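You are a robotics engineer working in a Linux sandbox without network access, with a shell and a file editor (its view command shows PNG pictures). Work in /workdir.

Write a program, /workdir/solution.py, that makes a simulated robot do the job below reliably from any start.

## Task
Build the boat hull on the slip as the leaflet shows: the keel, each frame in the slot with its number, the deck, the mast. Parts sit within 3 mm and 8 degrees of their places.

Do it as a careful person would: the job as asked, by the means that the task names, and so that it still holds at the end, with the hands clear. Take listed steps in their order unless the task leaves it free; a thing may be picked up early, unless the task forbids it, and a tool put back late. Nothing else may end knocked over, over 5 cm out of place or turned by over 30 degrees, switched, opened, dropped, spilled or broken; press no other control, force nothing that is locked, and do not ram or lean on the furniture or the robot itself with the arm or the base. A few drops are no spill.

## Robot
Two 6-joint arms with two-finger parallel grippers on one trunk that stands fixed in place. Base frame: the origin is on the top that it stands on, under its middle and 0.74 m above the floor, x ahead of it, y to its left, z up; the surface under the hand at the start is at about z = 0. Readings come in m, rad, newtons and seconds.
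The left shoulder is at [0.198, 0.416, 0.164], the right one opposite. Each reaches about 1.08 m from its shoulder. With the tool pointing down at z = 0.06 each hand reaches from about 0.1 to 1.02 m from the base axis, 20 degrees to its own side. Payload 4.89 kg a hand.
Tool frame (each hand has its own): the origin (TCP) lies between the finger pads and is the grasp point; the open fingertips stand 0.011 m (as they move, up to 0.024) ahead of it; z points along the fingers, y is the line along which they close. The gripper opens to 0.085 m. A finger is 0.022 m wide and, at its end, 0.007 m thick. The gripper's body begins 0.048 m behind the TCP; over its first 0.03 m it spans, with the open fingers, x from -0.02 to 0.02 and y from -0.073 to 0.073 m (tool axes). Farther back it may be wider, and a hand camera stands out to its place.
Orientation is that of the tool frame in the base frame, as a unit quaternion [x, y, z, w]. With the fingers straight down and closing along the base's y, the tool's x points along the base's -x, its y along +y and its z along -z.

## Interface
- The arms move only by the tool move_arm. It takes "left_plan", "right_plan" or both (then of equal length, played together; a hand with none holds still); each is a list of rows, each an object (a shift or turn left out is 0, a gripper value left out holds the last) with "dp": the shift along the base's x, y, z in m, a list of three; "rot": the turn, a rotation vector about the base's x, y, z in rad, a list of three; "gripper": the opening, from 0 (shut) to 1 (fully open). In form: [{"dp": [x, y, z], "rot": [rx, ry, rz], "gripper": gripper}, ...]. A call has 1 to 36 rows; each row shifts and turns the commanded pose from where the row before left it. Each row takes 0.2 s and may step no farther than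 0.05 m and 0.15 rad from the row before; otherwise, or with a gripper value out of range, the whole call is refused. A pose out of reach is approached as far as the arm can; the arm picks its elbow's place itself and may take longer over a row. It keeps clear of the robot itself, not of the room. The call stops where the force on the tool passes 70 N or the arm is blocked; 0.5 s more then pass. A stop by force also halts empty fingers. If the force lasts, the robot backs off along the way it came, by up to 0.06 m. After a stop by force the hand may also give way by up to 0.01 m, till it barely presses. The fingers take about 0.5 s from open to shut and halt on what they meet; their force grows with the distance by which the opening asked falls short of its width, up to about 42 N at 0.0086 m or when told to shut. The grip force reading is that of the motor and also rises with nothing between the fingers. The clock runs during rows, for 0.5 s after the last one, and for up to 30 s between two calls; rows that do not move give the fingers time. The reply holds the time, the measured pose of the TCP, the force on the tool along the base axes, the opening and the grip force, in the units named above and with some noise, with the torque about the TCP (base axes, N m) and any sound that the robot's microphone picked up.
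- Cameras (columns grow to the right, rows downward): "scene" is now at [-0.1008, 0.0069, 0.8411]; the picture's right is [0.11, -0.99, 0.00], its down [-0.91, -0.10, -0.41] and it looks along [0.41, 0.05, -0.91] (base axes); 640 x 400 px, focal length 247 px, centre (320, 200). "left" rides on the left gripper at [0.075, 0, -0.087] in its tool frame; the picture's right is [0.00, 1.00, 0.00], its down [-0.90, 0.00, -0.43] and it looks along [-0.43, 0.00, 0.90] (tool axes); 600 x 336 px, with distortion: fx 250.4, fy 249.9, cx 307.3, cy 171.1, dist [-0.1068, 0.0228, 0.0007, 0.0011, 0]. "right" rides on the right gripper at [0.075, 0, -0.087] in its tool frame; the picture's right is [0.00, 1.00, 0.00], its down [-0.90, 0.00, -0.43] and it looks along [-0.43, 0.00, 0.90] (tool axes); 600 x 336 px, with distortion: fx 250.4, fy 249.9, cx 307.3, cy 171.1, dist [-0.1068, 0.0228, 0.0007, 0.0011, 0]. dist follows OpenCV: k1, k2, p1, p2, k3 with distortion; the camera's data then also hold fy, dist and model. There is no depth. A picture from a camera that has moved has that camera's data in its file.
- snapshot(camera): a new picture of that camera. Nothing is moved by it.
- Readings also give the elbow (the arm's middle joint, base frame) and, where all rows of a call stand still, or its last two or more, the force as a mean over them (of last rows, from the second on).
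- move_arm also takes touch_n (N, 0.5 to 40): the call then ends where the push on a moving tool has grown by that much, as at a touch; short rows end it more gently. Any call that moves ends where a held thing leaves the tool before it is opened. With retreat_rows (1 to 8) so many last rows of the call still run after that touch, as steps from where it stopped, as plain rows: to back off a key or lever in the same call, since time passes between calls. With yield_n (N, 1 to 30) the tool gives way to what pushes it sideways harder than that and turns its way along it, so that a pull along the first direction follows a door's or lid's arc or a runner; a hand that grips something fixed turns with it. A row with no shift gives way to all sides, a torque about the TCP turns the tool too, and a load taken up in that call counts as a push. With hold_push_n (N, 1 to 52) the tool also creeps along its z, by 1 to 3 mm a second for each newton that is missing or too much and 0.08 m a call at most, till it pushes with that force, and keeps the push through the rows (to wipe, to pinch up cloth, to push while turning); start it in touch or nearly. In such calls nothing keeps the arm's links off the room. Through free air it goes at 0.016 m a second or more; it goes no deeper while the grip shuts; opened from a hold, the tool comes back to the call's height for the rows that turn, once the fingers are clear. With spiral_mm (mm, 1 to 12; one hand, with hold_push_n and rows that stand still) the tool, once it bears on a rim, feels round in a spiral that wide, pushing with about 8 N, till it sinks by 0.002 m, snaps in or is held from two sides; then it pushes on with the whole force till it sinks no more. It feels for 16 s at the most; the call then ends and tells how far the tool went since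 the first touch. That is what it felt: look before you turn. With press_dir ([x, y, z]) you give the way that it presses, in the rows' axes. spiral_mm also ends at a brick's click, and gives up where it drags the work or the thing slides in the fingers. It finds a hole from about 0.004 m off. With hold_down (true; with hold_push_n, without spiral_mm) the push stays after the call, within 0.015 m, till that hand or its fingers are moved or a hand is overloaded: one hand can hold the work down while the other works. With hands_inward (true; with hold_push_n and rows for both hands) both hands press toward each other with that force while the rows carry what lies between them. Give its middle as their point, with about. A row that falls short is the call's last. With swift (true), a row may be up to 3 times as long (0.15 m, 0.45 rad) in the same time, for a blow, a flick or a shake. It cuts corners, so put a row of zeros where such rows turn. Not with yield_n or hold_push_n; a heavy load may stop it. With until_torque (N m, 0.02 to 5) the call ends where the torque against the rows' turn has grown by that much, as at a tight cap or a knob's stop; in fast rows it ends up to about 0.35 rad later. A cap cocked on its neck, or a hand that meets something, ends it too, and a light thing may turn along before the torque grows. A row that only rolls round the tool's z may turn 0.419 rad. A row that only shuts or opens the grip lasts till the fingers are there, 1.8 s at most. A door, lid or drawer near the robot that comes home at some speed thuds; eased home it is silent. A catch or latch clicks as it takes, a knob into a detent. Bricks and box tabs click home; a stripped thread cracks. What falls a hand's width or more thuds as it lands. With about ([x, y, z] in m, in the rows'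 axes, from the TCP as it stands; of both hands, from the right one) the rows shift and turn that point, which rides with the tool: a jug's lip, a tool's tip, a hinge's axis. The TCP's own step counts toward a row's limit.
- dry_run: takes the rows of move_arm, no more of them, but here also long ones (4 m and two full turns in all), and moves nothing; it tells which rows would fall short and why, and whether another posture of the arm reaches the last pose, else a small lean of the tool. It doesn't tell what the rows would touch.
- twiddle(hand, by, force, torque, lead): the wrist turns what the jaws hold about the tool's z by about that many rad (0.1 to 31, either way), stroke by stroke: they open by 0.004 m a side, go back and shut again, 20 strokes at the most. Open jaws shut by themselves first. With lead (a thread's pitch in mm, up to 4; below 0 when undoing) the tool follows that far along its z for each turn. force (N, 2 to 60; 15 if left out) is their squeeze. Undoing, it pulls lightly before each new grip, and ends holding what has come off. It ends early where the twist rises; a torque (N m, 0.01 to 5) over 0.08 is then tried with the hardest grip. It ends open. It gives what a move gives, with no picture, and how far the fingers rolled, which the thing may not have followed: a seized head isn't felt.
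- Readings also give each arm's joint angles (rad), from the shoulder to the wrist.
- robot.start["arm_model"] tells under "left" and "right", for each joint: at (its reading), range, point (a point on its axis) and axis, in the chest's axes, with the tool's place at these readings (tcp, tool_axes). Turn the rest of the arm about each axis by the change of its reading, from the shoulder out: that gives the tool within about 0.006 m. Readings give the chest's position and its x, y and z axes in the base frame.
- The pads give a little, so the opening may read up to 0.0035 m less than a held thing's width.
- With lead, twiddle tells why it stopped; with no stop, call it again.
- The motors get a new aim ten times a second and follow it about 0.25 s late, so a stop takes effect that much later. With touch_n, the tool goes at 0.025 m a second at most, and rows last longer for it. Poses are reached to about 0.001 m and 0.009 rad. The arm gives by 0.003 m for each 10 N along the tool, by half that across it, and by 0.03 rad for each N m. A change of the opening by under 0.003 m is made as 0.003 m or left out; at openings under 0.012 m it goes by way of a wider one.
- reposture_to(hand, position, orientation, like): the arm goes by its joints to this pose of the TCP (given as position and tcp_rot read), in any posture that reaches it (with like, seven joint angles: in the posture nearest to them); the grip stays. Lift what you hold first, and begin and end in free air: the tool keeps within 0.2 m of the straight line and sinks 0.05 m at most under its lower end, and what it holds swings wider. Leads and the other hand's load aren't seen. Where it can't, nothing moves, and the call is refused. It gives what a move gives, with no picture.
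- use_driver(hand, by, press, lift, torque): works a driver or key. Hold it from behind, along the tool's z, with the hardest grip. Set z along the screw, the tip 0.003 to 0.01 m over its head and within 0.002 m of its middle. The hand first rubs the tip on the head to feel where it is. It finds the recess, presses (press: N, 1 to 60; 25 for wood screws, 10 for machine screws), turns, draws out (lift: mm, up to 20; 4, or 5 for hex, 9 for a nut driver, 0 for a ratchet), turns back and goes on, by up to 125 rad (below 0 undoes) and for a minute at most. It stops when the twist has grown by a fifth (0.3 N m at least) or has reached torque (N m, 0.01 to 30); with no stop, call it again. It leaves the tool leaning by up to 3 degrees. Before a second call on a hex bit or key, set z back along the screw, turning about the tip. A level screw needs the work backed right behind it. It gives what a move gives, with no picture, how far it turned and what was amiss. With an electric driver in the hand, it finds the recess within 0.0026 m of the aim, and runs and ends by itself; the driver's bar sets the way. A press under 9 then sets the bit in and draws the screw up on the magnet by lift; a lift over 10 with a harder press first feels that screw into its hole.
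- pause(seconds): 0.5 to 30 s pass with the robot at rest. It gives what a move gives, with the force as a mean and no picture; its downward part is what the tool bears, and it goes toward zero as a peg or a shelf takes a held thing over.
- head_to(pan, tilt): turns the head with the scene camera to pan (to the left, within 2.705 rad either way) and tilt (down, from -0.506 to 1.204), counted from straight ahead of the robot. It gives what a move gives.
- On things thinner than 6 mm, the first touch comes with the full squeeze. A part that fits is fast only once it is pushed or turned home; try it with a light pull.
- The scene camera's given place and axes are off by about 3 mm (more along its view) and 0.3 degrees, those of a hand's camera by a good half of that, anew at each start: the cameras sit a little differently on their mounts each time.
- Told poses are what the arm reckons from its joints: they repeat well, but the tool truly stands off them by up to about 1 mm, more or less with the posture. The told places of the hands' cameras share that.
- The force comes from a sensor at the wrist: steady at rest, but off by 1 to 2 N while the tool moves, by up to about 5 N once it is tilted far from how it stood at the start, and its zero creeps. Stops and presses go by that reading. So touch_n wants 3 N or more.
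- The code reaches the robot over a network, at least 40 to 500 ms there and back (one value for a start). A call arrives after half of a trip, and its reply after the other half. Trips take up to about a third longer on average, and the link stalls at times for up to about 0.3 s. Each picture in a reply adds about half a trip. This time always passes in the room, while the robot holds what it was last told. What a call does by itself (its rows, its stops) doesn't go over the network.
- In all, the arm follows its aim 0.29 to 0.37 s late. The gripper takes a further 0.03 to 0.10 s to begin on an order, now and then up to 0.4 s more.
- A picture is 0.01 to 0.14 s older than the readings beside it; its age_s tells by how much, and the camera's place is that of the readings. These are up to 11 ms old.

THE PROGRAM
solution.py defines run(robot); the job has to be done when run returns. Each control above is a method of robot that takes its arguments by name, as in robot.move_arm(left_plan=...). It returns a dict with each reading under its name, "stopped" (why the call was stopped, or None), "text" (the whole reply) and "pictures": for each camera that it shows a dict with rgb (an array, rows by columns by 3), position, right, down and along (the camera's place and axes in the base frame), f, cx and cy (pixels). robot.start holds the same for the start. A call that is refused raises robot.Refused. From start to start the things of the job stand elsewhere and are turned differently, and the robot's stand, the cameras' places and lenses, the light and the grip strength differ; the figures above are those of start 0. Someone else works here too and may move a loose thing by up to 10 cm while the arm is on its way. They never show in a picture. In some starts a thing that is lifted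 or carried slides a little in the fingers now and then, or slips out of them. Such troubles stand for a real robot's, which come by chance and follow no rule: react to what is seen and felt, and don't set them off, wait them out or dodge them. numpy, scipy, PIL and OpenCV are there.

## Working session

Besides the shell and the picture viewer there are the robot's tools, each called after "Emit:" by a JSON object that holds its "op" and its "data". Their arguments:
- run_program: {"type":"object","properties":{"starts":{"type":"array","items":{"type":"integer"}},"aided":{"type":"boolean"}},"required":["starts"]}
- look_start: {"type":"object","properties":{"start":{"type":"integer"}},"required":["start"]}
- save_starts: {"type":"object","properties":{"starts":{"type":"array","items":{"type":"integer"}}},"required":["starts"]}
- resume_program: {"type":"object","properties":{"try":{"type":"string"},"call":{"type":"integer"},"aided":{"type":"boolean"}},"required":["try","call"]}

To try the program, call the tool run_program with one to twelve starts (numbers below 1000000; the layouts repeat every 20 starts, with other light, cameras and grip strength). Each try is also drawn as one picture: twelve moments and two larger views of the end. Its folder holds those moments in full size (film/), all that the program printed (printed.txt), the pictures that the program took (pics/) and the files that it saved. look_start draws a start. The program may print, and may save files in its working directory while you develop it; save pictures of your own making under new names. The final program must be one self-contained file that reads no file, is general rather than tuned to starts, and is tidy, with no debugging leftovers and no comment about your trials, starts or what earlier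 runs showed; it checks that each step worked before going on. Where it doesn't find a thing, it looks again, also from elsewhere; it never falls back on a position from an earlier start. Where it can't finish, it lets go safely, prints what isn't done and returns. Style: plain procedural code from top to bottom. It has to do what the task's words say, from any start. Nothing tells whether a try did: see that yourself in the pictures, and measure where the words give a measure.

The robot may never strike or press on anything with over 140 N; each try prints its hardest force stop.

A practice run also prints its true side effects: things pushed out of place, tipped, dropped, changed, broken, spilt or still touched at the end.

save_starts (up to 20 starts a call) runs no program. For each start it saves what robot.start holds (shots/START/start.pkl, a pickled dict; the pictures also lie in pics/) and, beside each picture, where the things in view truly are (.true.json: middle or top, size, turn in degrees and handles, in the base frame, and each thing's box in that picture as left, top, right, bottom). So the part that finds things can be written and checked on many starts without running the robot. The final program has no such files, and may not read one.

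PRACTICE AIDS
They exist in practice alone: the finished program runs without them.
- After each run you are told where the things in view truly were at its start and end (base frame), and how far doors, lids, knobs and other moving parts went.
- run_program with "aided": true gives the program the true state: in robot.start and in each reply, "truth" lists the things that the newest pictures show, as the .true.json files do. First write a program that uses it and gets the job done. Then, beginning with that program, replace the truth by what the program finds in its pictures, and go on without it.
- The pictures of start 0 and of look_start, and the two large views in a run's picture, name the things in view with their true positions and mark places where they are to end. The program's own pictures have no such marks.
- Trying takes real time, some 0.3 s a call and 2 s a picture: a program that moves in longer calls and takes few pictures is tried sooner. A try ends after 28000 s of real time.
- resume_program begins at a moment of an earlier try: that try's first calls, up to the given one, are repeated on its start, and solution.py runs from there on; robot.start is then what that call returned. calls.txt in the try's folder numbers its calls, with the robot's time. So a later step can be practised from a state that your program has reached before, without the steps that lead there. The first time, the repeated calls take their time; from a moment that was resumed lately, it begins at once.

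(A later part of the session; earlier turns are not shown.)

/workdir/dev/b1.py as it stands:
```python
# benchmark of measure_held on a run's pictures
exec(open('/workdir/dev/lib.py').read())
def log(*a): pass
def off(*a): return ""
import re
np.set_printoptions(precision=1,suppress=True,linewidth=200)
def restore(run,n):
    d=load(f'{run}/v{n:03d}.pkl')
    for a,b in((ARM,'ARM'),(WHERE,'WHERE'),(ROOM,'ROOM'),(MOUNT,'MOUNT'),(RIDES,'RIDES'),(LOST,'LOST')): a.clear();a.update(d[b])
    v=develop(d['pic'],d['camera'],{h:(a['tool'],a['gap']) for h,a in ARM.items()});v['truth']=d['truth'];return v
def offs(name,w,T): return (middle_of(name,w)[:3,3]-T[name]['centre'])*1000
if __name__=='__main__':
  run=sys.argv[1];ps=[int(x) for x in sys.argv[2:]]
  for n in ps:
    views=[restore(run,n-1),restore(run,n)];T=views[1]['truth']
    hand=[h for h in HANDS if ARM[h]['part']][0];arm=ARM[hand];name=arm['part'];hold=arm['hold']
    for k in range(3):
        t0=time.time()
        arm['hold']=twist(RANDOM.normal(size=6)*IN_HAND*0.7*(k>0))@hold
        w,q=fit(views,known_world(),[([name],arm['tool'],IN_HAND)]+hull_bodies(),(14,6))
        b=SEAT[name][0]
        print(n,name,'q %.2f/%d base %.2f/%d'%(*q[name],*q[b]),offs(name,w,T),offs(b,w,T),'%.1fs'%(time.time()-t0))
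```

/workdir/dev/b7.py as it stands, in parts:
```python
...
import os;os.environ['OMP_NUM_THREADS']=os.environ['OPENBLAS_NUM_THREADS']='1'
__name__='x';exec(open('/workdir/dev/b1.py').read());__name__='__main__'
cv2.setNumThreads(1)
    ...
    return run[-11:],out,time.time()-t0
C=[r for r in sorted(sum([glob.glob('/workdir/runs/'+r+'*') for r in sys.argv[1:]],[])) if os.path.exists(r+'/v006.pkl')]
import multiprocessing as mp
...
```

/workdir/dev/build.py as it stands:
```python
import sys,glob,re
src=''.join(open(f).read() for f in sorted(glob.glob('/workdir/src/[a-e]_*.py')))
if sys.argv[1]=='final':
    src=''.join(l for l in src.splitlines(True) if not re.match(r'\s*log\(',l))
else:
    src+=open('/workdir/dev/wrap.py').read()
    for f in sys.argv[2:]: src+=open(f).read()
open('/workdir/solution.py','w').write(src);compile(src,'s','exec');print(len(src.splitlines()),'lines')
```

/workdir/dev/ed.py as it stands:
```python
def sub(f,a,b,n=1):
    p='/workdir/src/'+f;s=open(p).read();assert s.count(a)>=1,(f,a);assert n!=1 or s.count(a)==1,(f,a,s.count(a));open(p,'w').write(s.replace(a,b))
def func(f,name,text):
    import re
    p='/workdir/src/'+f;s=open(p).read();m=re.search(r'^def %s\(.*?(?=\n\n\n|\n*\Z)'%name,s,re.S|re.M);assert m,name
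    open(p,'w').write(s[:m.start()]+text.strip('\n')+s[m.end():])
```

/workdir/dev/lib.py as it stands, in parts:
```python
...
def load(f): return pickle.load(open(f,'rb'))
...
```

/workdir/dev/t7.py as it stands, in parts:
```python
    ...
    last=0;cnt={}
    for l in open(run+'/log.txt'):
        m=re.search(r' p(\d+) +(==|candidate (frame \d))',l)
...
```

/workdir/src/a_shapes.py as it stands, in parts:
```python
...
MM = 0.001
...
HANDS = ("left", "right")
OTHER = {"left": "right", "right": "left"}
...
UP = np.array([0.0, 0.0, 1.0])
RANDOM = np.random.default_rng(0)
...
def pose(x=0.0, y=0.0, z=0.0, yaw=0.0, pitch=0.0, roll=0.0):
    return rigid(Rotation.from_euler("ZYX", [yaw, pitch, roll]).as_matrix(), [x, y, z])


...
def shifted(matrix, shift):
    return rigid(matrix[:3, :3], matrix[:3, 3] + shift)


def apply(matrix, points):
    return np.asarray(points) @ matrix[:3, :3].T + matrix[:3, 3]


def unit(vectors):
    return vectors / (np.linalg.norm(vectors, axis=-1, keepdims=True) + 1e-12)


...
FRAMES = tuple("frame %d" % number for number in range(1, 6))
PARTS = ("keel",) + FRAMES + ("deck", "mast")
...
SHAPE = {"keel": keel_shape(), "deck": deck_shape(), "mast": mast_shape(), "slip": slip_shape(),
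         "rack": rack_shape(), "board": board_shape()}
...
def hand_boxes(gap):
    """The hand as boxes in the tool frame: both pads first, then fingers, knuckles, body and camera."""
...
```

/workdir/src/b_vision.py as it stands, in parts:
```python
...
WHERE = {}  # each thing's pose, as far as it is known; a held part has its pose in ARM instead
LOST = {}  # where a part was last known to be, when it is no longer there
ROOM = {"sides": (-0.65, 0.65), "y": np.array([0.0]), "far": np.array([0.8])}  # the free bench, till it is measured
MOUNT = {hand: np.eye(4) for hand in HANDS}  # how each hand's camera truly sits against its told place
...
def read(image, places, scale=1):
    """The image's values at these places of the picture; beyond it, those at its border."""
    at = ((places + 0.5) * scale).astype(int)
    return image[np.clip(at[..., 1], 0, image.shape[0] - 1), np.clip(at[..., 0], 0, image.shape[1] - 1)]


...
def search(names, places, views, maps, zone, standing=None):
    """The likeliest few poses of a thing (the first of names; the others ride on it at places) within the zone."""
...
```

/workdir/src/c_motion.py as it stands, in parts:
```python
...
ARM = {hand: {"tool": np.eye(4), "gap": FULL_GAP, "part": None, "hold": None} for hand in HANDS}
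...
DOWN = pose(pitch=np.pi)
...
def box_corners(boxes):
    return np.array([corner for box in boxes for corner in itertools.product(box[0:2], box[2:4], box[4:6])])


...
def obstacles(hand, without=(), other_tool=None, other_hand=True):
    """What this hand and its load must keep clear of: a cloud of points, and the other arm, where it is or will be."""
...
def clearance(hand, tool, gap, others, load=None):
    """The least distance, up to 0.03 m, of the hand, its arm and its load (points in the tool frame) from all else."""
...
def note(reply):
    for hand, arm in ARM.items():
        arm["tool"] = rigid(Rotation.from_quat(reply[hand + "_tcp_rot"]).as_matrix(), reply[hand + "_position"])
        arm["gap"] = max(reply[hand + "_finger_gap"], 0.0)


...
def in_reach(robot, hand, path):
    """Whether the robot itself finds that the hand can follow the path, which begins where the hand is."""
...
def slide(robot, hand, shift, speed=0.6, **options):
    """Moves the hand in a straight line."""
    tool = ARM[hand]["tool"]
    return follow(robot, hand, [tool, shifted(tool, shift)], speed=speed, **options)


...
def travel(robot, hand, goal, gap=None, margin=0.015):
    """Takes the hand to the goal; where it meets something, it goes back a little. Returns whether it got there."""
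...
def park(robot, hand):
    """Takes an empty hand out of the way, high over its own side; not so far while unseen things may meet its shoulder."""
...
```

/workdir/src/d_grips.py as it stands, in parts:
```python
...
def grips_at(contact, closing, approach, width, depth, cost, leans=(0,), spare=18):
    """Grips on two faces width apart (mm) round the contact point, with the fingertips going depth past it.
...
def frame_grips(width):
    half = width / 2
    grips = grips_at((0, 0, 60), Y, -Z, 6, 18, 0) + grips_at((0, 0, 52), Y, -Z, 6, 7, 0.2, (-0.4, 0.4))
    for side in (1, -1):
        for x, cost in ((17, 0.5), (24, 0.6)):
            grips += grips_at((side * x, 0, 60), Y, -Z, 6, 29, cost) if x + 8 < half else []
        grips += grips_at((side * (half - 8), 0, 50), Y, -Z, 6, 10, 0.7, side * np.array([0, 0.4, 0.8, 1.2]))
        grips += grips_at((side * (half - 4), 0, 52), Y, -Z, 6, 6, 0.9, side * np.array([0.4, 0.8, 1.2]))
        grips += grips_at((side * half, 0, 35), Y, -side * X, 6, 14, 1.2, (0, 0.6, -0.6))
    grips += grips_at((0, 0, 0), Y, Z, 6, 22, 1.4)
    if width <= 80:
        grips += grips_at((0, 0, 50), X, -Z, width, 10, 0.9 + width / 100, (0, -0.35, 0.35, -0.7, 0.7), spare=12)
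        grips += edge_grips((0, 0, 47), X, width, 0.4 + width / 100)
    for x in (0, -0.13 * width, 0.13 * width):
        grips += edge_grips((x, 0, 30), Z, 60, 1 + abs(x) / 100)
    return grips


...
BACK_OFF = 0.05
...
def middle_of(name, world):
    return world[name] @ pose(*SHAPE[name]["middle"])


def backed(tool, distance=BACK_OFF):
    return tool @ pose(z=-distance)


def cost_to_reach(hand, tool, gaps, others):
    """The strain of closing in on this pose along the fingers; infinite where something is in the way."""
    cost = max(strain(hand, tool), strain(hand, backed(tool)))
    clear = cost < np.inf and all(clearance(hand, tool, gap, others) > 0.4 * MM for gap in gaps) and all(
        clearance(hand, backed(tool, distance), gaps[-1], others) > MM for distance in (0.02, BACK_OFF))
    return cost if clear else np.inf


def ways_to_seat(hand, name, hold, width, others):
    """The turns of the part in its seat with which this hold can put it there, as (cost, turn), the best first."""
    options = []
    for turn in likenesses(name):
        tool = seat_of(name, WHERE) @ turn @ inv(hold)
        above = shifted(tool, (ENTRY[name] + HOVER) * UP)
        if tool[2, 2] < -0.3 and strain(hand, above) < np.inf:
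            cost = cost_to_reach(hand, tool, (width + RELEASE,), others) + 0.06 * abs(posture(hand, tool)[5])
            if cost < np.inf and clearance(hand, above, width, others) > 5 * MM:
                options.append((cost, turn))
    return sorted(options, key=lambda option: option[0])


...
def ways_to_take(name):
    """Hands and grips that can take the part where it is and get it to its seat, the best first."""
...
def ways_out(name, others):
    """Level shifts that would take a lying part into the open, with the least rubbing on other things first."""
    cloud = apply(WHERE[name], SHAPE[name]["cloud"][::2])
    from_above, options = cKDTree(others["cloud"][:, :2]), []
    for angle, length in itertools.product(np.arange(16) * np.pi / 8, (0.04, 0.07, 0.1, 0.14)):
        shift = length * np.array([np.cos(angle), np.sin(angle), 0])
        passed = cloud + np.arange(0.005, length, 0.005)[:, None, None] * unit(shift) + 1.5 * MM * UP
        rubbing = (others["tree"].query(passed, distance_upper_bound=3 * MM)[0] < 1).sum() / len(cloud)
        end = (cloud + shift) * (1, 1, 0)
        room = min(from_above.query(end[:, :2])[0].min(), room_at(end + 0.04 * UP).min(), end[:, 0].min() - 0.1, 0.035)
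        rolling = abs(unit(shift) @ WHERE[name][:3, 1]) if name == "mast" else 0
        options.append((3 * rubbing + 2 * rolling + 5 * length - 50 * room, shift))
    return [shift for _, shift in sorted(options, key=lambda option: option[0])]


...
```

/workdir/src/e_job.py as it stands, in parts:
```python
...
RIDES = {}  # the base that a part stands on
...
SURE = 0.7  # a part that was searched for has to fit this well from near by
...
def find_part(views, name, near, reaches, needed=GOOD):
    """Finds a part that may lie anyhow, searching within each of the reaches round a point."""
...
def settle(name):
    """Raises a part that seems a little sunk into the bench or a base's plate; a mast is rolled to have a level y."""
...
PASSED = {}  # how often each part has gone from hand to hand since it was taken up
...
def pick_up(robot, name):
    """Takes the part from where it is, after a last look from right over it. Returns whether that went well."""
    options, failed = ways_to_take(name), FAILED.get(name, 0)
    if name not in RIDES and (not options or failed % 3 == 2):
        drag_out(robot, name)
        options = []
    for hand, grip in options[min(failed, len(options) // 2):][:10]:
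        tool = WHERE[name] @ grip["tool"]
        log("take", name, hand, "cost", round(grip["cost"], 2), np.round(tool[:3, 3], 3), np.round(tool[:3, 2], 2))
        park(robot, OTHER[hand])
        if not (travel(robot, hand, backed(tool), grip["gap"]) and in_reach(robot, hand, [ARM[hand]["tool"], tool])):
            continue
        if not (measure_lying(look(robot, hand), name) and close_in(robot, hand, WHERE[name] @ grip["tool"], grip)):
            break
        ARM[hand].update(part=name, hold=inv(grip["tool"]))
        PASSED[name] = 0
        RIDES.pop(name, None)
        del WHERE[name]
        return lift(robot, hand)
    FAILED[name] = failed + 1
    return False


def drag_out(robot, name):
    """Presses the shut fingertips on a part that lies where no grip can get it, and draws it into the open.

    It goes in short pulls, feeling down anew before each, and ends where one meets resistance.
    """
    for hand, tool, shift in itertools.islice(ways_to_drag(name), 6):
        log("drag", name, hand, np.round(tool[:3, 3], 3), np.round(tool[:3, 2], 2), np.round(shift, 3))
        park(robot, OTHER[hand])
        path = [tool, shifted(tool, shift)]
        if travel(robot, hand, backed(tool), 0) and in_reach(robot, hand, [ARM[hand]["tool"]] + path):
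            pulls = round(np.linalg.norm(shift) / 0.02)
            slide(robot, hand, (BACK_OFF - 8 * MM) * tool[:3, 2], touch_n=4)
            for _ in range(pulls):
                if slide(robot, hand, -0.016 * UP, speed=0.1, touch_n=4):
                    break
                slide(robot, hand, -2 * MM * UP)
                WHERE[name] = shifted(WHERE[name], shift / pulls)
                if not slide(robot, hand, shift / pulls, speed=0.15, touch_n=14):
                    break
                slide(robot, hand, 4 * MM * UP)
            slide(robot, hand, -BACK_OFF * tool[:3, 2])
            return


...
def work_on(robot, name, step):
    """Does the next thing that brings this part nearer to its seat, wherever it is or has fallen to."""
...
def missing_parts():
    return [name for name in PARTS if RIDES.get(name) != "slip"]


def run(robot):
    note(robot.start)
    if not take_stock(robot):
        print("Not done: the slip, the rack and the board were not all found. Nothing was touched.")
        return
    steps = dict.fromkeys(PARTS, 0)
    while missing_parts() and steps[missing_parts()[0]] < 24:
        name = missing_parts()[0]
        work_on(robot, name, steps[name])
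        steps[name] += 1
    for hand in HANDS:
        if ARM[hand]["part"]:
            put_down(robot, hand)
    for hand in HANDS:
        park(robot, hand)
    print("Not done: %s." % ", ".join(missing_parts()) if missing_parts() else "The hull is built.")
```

```bash
cd /workdir && cat > /tmp/e.py <<'E'
exec(open('/workdir/dev/ed.py').read())
sub('d_grips.py','''        grips += grips_at((side * half, 0, 35), Y, -side * X, 6, 14, 1.2, (0, 0.6, -0.6))
''','''        grips += grips_at((side * half, 0, 35), Y, -side * X, 6, 14, 1.2, (0, 0.6, -0.6))
        for share, z in ((0.3, 7), (0.7, 18)):
            grips += grips_at((side * share * half, 0, z), Y, Z, 6, 7, 1.6, -side * np.array([-0.4, 0, 0.5, 1]), spare=12)
''')
func('d_grips.py','ways_to_drag','''
def fingertip_spots(name, shift):
    """Where the shut fingertips can begin to shift a lying part, as (cost, spot, press): behind it, or on top of it."""
    cloud, middle = apply(WHERE[name], SHAPE[name]["cloud"]), middle_of(name, WHERE)[:3, 3]
    along, aside = (cloud - middle) @ unit(shift), (cloud - middle) @ np.cross(UP, unit(shift))
    spots = []
    for offset in (0, 0.012, -0.012, 0.024, -0.024):
        lane = np.abs(aside - offset) < 0.008
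        if lane.any():
            rear = cloud[lane & (along < along[lane].min() + 4 * MM)]
            spot = np.r_[rear[:, :2].mean(0), rear[:, 2].max() - 3.5 * MM]
            spots += [(25 * abs(offset) + 10 * back, spot - back * unit(shift), 0) for back in (0.013, 0.018, 0.026)]
    tops = []
    for point in sorted(cloud, key=lambda point: np.linalg.norm(point - middle)):
        if cloud[np.linalg.norm((cloud - point)[:, :2], axis=1) < 0.009, 2].max() < point[2] + 3.5 * MM:
            tops += [point] if all(np.linalg.norm(point - top) > 0.011 for top in tops) else []
    return spots + [(1.5 + 25 * np.linalg.norm(top - middle), top, 6 * MM) for top in tops[:8]]


def ways_to_shift(name):
    """Hands, poses that set their shut fingertips behind or on a part, and the shifts that then get it into the open."""
    others, everything = (obstacles("left", without, other_hand=False) for without in ((name,), ()))
    options = []
    for cost, shift in ways_out(name, others)[:10]:
        for (extra, spot, press), lean, roll in itertools.product(
                fingertip_spots(name, shift), ((0, 0), (0.4, 0), (0, 0.4), (0, -0.4)), np.arange(4) * np.pi / 2):
            tool = pose(0, 0, 0, np.arctan2(shift[1], shift[0]), *lean) @ pose(yaw=roll) @ DOWN
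            tips = apply(tool, box_corners(hand_boxes(0)[:2]) * MM)
            tool[:3, 3] = spot - tips[tips[:, 2] < tips[:, 2].min() + MM].mean(0)
            options.append((cost + extra + 0.2 * any(lean) + RANDOM.uniform(0, 0.3), tool, shift, press))
    for (_, tool, shift, press), hand in itertools.product(sorted(options, key=lambda option: option[0]), HANDS):
        if cost_to_reach(hand, tool, (0,), others if press else everything) < 0.7 and all(
                clearance(hand, shifted(tool, share * shift), 0, others) > MM for share in (0.15, 0.3, 0.5, 0.75, 1)):
            yield hand, shifted(tool, -press * UP), shift
''')
sub('d_grips.py','''"""Level shifts that would take a lying part into the open, with the least rubbing on other things first."""''','''"""Level shifts that would take a lying part into the open, as (cost, shift); rubbing on other things costs most."""''')
sub('d_grips.py','''    return [shift for _, shift in sorted(options, key=lambda option: option[0])]''','''    return sorted(options, key=lambda option: option[0])''')
func('e_job.py','drag_out','''
def shift_out(robot, name):
    """Gets a part that no grip can take into the open: the shut fingertips push it, or press on it and draw it along."""
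    for hand, tool, shift in itertools.islice(ways_to_shift(name), 8):
        log("drag", name, hand, np.round(tool[:3, 3], 3), np.round(tool[:3, 2], 2), np.round(shift, 3))
        park(robot, OTHER[hand])
        path = [tool, shifted(tool, shift)]
        if travel(robot, hand, backed(tool), 0) and in_reach(robot, hand, [ARM[hand]["tool"]] + path):
            if not slide(robot, hand, tool[:3, 3] - ARM[hand]["tool"][:3, 3], touch_n=4):
                slide(robot, hand, -2.5 * MM * UP)
            slide(robot, hand, shift, speed=0.2, touch_n=12)
            slide(robot, hand, -BACK_OFF * tool[:3, 2])
            WHERE[name] = shifted(WHERE[name], shift)
            return
''')
sub('e_job.py','        drag_out(robot, name)','        shift_out(robot, name)')
sub('e_job.py','''def run(robot):''','''def next_part(steps):
    """The first part that is missing; but a frame that gives much trouble waits till the others are out of its way."""
    missing, held = missing_parts(), [arm["part"] for arm in ARM.values()]
    choice = [name for name in missing if name in FRAMES] if missing[0] in FRAMES else missing[:1]
    return min(choice, key=lambda name: (name not in held, steps[name] // 8))


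def run(robot):''')
sub('e_job.py','''    while missing_parts() and steps[missing_parts()[0]] < 24:
        name = missing_parts()[0]
''','''    while missing_parts() and steps[name := next_part(steps)] < 32:
''')
E
python3 /tmp/e.py; cat > dev/t8.py <<'E'
# states in which a drag was needed: grips and shifts now
__name__='x';exec(open('/workdir/dev/b1.py').read())
np.set_printoptions(precision=3)
for run in sorted(sum([glob.glob('/workdir/runs/'+r+'*') for r in sys.argv[1:]],[])):
    seen=set()
    for l in open(run+'/log.txt'):
        m=re.search(r'#(\d+) p(\d+) drag (keel|frame \d|deck|mast)',l)
        if m and m[3] not in seen:
            name=m[3];seen.add(name);n=int(m[2]);views=[restore(run,k) for k in(n-2,n-1,n)]
            f=middle_of(name,WHERE)[:3,3] if name in WHERE else LOST[name]
            if not find_part(views,name,f,(0.08 if name in FRAMES else 0.18,),SURE): print(run[-11:],name,'not found');continue
            settle(name);t0=time.time();o=ways_to_take(name);t1=time.time();w=list(itertools.islice(ways_to_shift(name),1))
            print(run[-11:],'#'+m[1],name,middle_of(name,WHERE)[:3,3],'grips',len(o),'%.1fs %.1fs'%(t1-t0,time.time()-t1),[(h,apply(t,(0,0,.024))-middle_of(name,WHERE)[:3,3],t[:3,2].round(1),s) for h,t,s in w].__repr__().replace('array',''))
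E
python3 dev/t8.py 016 017 021
```

```text
016_start12 #355 frame 3 [0.444 0.063 0.003] grips 0 0.8s 1.2s [('left', ([ 0.001,  0.055, -0.001]), ([-0.,  0., -1.]), ([-0.  , -0.04,  0.  ]))]
016_start12 #698 deck [ 0.491 -0.073  0.014] grips 6 0.3s 4.2s [('left', ([-0.024, -0.071,  0.009]), ([ 0., -0., -1.]), ([0.015, 0.037, 0.   ]))]
016_start13 #626 mast [ 0.446 -0.346  0.013] grips 8 1.0s 0.7s [('right', ([0.021, 0.035, 0.001]), ([ 0., -0., -1.]), ([-0.054, -0.129,  0.   ]))]
017_start14 #252 frame 2 [0.288 0.22  0.011] grips 0 0.9s 2.9s [('left', ([-0.053,  0.028,  0.004]), ([-0., -0., -1.]), ([ 0.071, -0.071,  0.   ]))]
017_start14 #484 frame 3 [ 0.374 -0.029  0.011] grips 0 0.7s 1.4s [('right', ([-0.04 , -0.035,  0.01 ]), ([-0.3, -0.3, -0.9]), ([0.049, 0.049, 0.   ]))]
017_start17 #616 deck [ 0.376 -0.025  0.021] grips 0 0.4s 11.7s [('left', ([-0.033, -0.092, -0.007]), ([-0.,  0., -1.]), ([0.027, 0.065, 0.   ]))]
021_start30 #353 frame 4 [0.328 0.259 0.055] grips 0 0.6s 0.6s [('right', ([-0.012,  0.057,  0.018]), ([-0.4,  0. , -0.9]), ([-0.  , -0.14,  0.  ]))]
021_start30 #528 frame 5 [ 0.319 -0.031  0.004] grips 0 1.5s 30.1s [('left', ([ 0.002, -0.001, -0.003]), ([ 0.,  0., -1.]), ([0.  , 0.07, 0.  ]))]
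021_start34 #254 frame 2 [0.299 0.219 0.01 ] grips 0 1.0s 9.0s [('left', ([-0.058,  0.026,  0.003]), ([-0., -0., -1.]), ([ 0.071, -0.071,  0.   ]))]
021_start34 #716 frame 4 [0.406 0.268 0.033] grips 10 1.0s 0.6s [('right', ([0.002, 0.055, 0.003]), ([-0.,  0., -1.]), ([-0.  , -0.14,  0.  ]))]
021_start36 #344 frame 4 [0.359 0.263 0.011] grips 0 0.7s 8.8s [('left', ([ 0.06 ,  0.024, -0.   ]), ([-0.,  0., -1.]), ([-0.037, -0.015,  0.   ]))]
021_start36 #834 deck [0.321 0.035 0.078] grips 0 0.1s 4.2s [('left', ([-0.066, -0.004,  0.013]), ([-0., -0., -1.]), ([0.1, 0. , 0. ]))]
```

```bash
cd /workdir && cat > dev/mkres.py <<'E'
# RUN pic part [more parts] -> dev/xr.py that restores the state after that picture and works on these parts; prints the call
import sys,re
run,pic=sys.argv[1],int(sys.argv[2])
calls=[l.split() for l in open(f'/workdir/runs/{run}/calls.txt') if 'snapshot' in l]
print('resume',run,'call',int(calls[pic-1][0]))
open('/workdir/dev/xr.py','w').write(f'''
def _run(robot):
    d=pickle.load(open("/workdir/runs/{run}/v{pic:03d}.pkl","rb"))
    for a,b in((ARM,'ARM'),(WHERE,'WHERE'),(ROOM,'ROOM'),(MOUNT,'MOUNT'),(RIDES,'RIDES'),(LOST,'LOST')): a.clear();a.update(d[b])
    _S["truth"]=d["truth"];PASSED.update(dict.fromkeys(PARTS,0));note(robot.pause(seconds=0.5))
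    for name in {sys.argv[3:]}:
        for step in range(2,18):
            if RIDES.get(name)=="slip": break
            work_on(robot,name,step)
    print("missing",missing_parts())
''')
E
python3 dev/mkres.py 021_start34 66 "frame 2"; python3 dev/build.py dev dev/xr.py
```

```text
resume 021_start34 call 257
1902 lines
```

Emit:
{"op": "resume_program", "data": {"try": "021_start34", "call": 257, "aided": true}}

```text
start 34: the program ran to its end; ended at 736 s after 121 calls; force stops 0; side effects: none; picture: runs/022_start34/film.png
truly, at the start (base frame, m): building slip middle [0.294, -0.094, 0.025], turned 175.0 degrees; boat keel middle [0.34, -0.214, 0.051], turned 4.0 degrees; bow frame middle [0.391, 0.292, 0.038], turned -89.0 degrees; fore frame middle [0.253, 0.29, 0.038], turned -89.0 degrees; midship frame middle [0.437, 0.292, 0.038], turned -89.0 degrees; aft frame middle [0.345, 0.291, 0.038], turned -89.0 degrees; stern frame middle [0.299, 0.29, 0.038], turned -89.0 degrees; boat deck middle [0.374, -0.393, 0.021], turned -95.0 degrees; boat mast middle [0.223, -0.369, 0.099], turned -86.0 degrees; leaflet middle [0.623, 0.003, 0.133], turned -93.0 degrees; pear bowl blank middle [0.68, 0.465, 0.021], turned -171.0 degrees; oak bowl blank middle [0.665, 0.585, 0.017], turned -126.0 degrees; frame rack board middle [0.345, 0.291, 0.016], turned -89.0 degrees; keel and deck board middle [0.344, -0.28, 0.017], turned -86.0 degrees
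truly, at the end (base frame, m): building slip middle [0.294, -0.094, 0.025], turned 175.0 degrees; boat keel middle [0.29, -0.094, 0.055], turned 175.0 degrees; bow frame middle [0.212, -0.087, 0.058], turned 85.0 degrees; fore frame middle [0.255, -0.091, 0.058], turned -95.0 degrees; midship frame middle [0.437, 0.292, 0.038], turned -89.0 degrees; aft frame middle [0.345, 0.291, 0.038], turned -89.0 degrees; stern frame middle [0.299, 0.29, 0.038], turned -89.0 degrees; boat deck middle [0.374, -0.393, 0.021], turned -95.0 degrees; boat mast middle [0.223, -0.369, 0.099], turned -86.0 degrees; keel and deck board middle [0.344, -0.28, 0.017], turned -86.0 degrees; leaflet middle [0.623, 0.003, 0.133], turned -93.0 degrees; frame rack board middle [0.345, 0.291, 0.016], turned -89.0 degrees
missing ['frame 3', 'frame 4', 'frame 5', 'deck', 'mast']
```

```bash
cd /workdir && python3 dev/sum.py 022; python3 dev/mkres.py 021_start36 94 "frame 4"; python3 dev/build.py dev dev/xr.py
```

```text
## 022_start34 735.2 #121 p32 END cpu 117 | dry 6 noway 1 lineups 4 | missing ['frame 3', 'frame 4', 'frame 5', 'deck', 'mast']
    587.5 #43 p9 MOVED frame 2 [0.299, 0.22, 0.01] -160.0 -> [0.314, 0.207, 0.008] -154.0 82
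   frame 2 @488.1 LpDLprHl
resume 021_start36 call 348
1902 lines
```

```bash
cd /workdir; wc -l src/*.py; cat dev/build.py; ls runs | tail -5
```

```text
  231 src/a_shapes.py
  399 src/b_vision.py
  320 src/c_motion.py
  223 src/d_grips.py
  662 src/e_job.py
 1835 total
import sys,glob,re
src=''.join(open(f).read() for f in sorted(glob.glob('/workdir/src/[a-e]_*.py')))
if sys.argv[1]=='final':
    src=''.join(l for l in src.splitlines(True) if not re.match(r'\s*log\(',l))
else:
    src+=open('/workdir/dev/wrap.py').read()
    for f in sys.argv[2:]: src+=open(f).read()
open('/workdir/solution.py','w').write(src);compile(src,'s','exec');print(len(src.splitlines()),'lines')
021_start30
021_start34
021_start35
021_start36
022_start34
```

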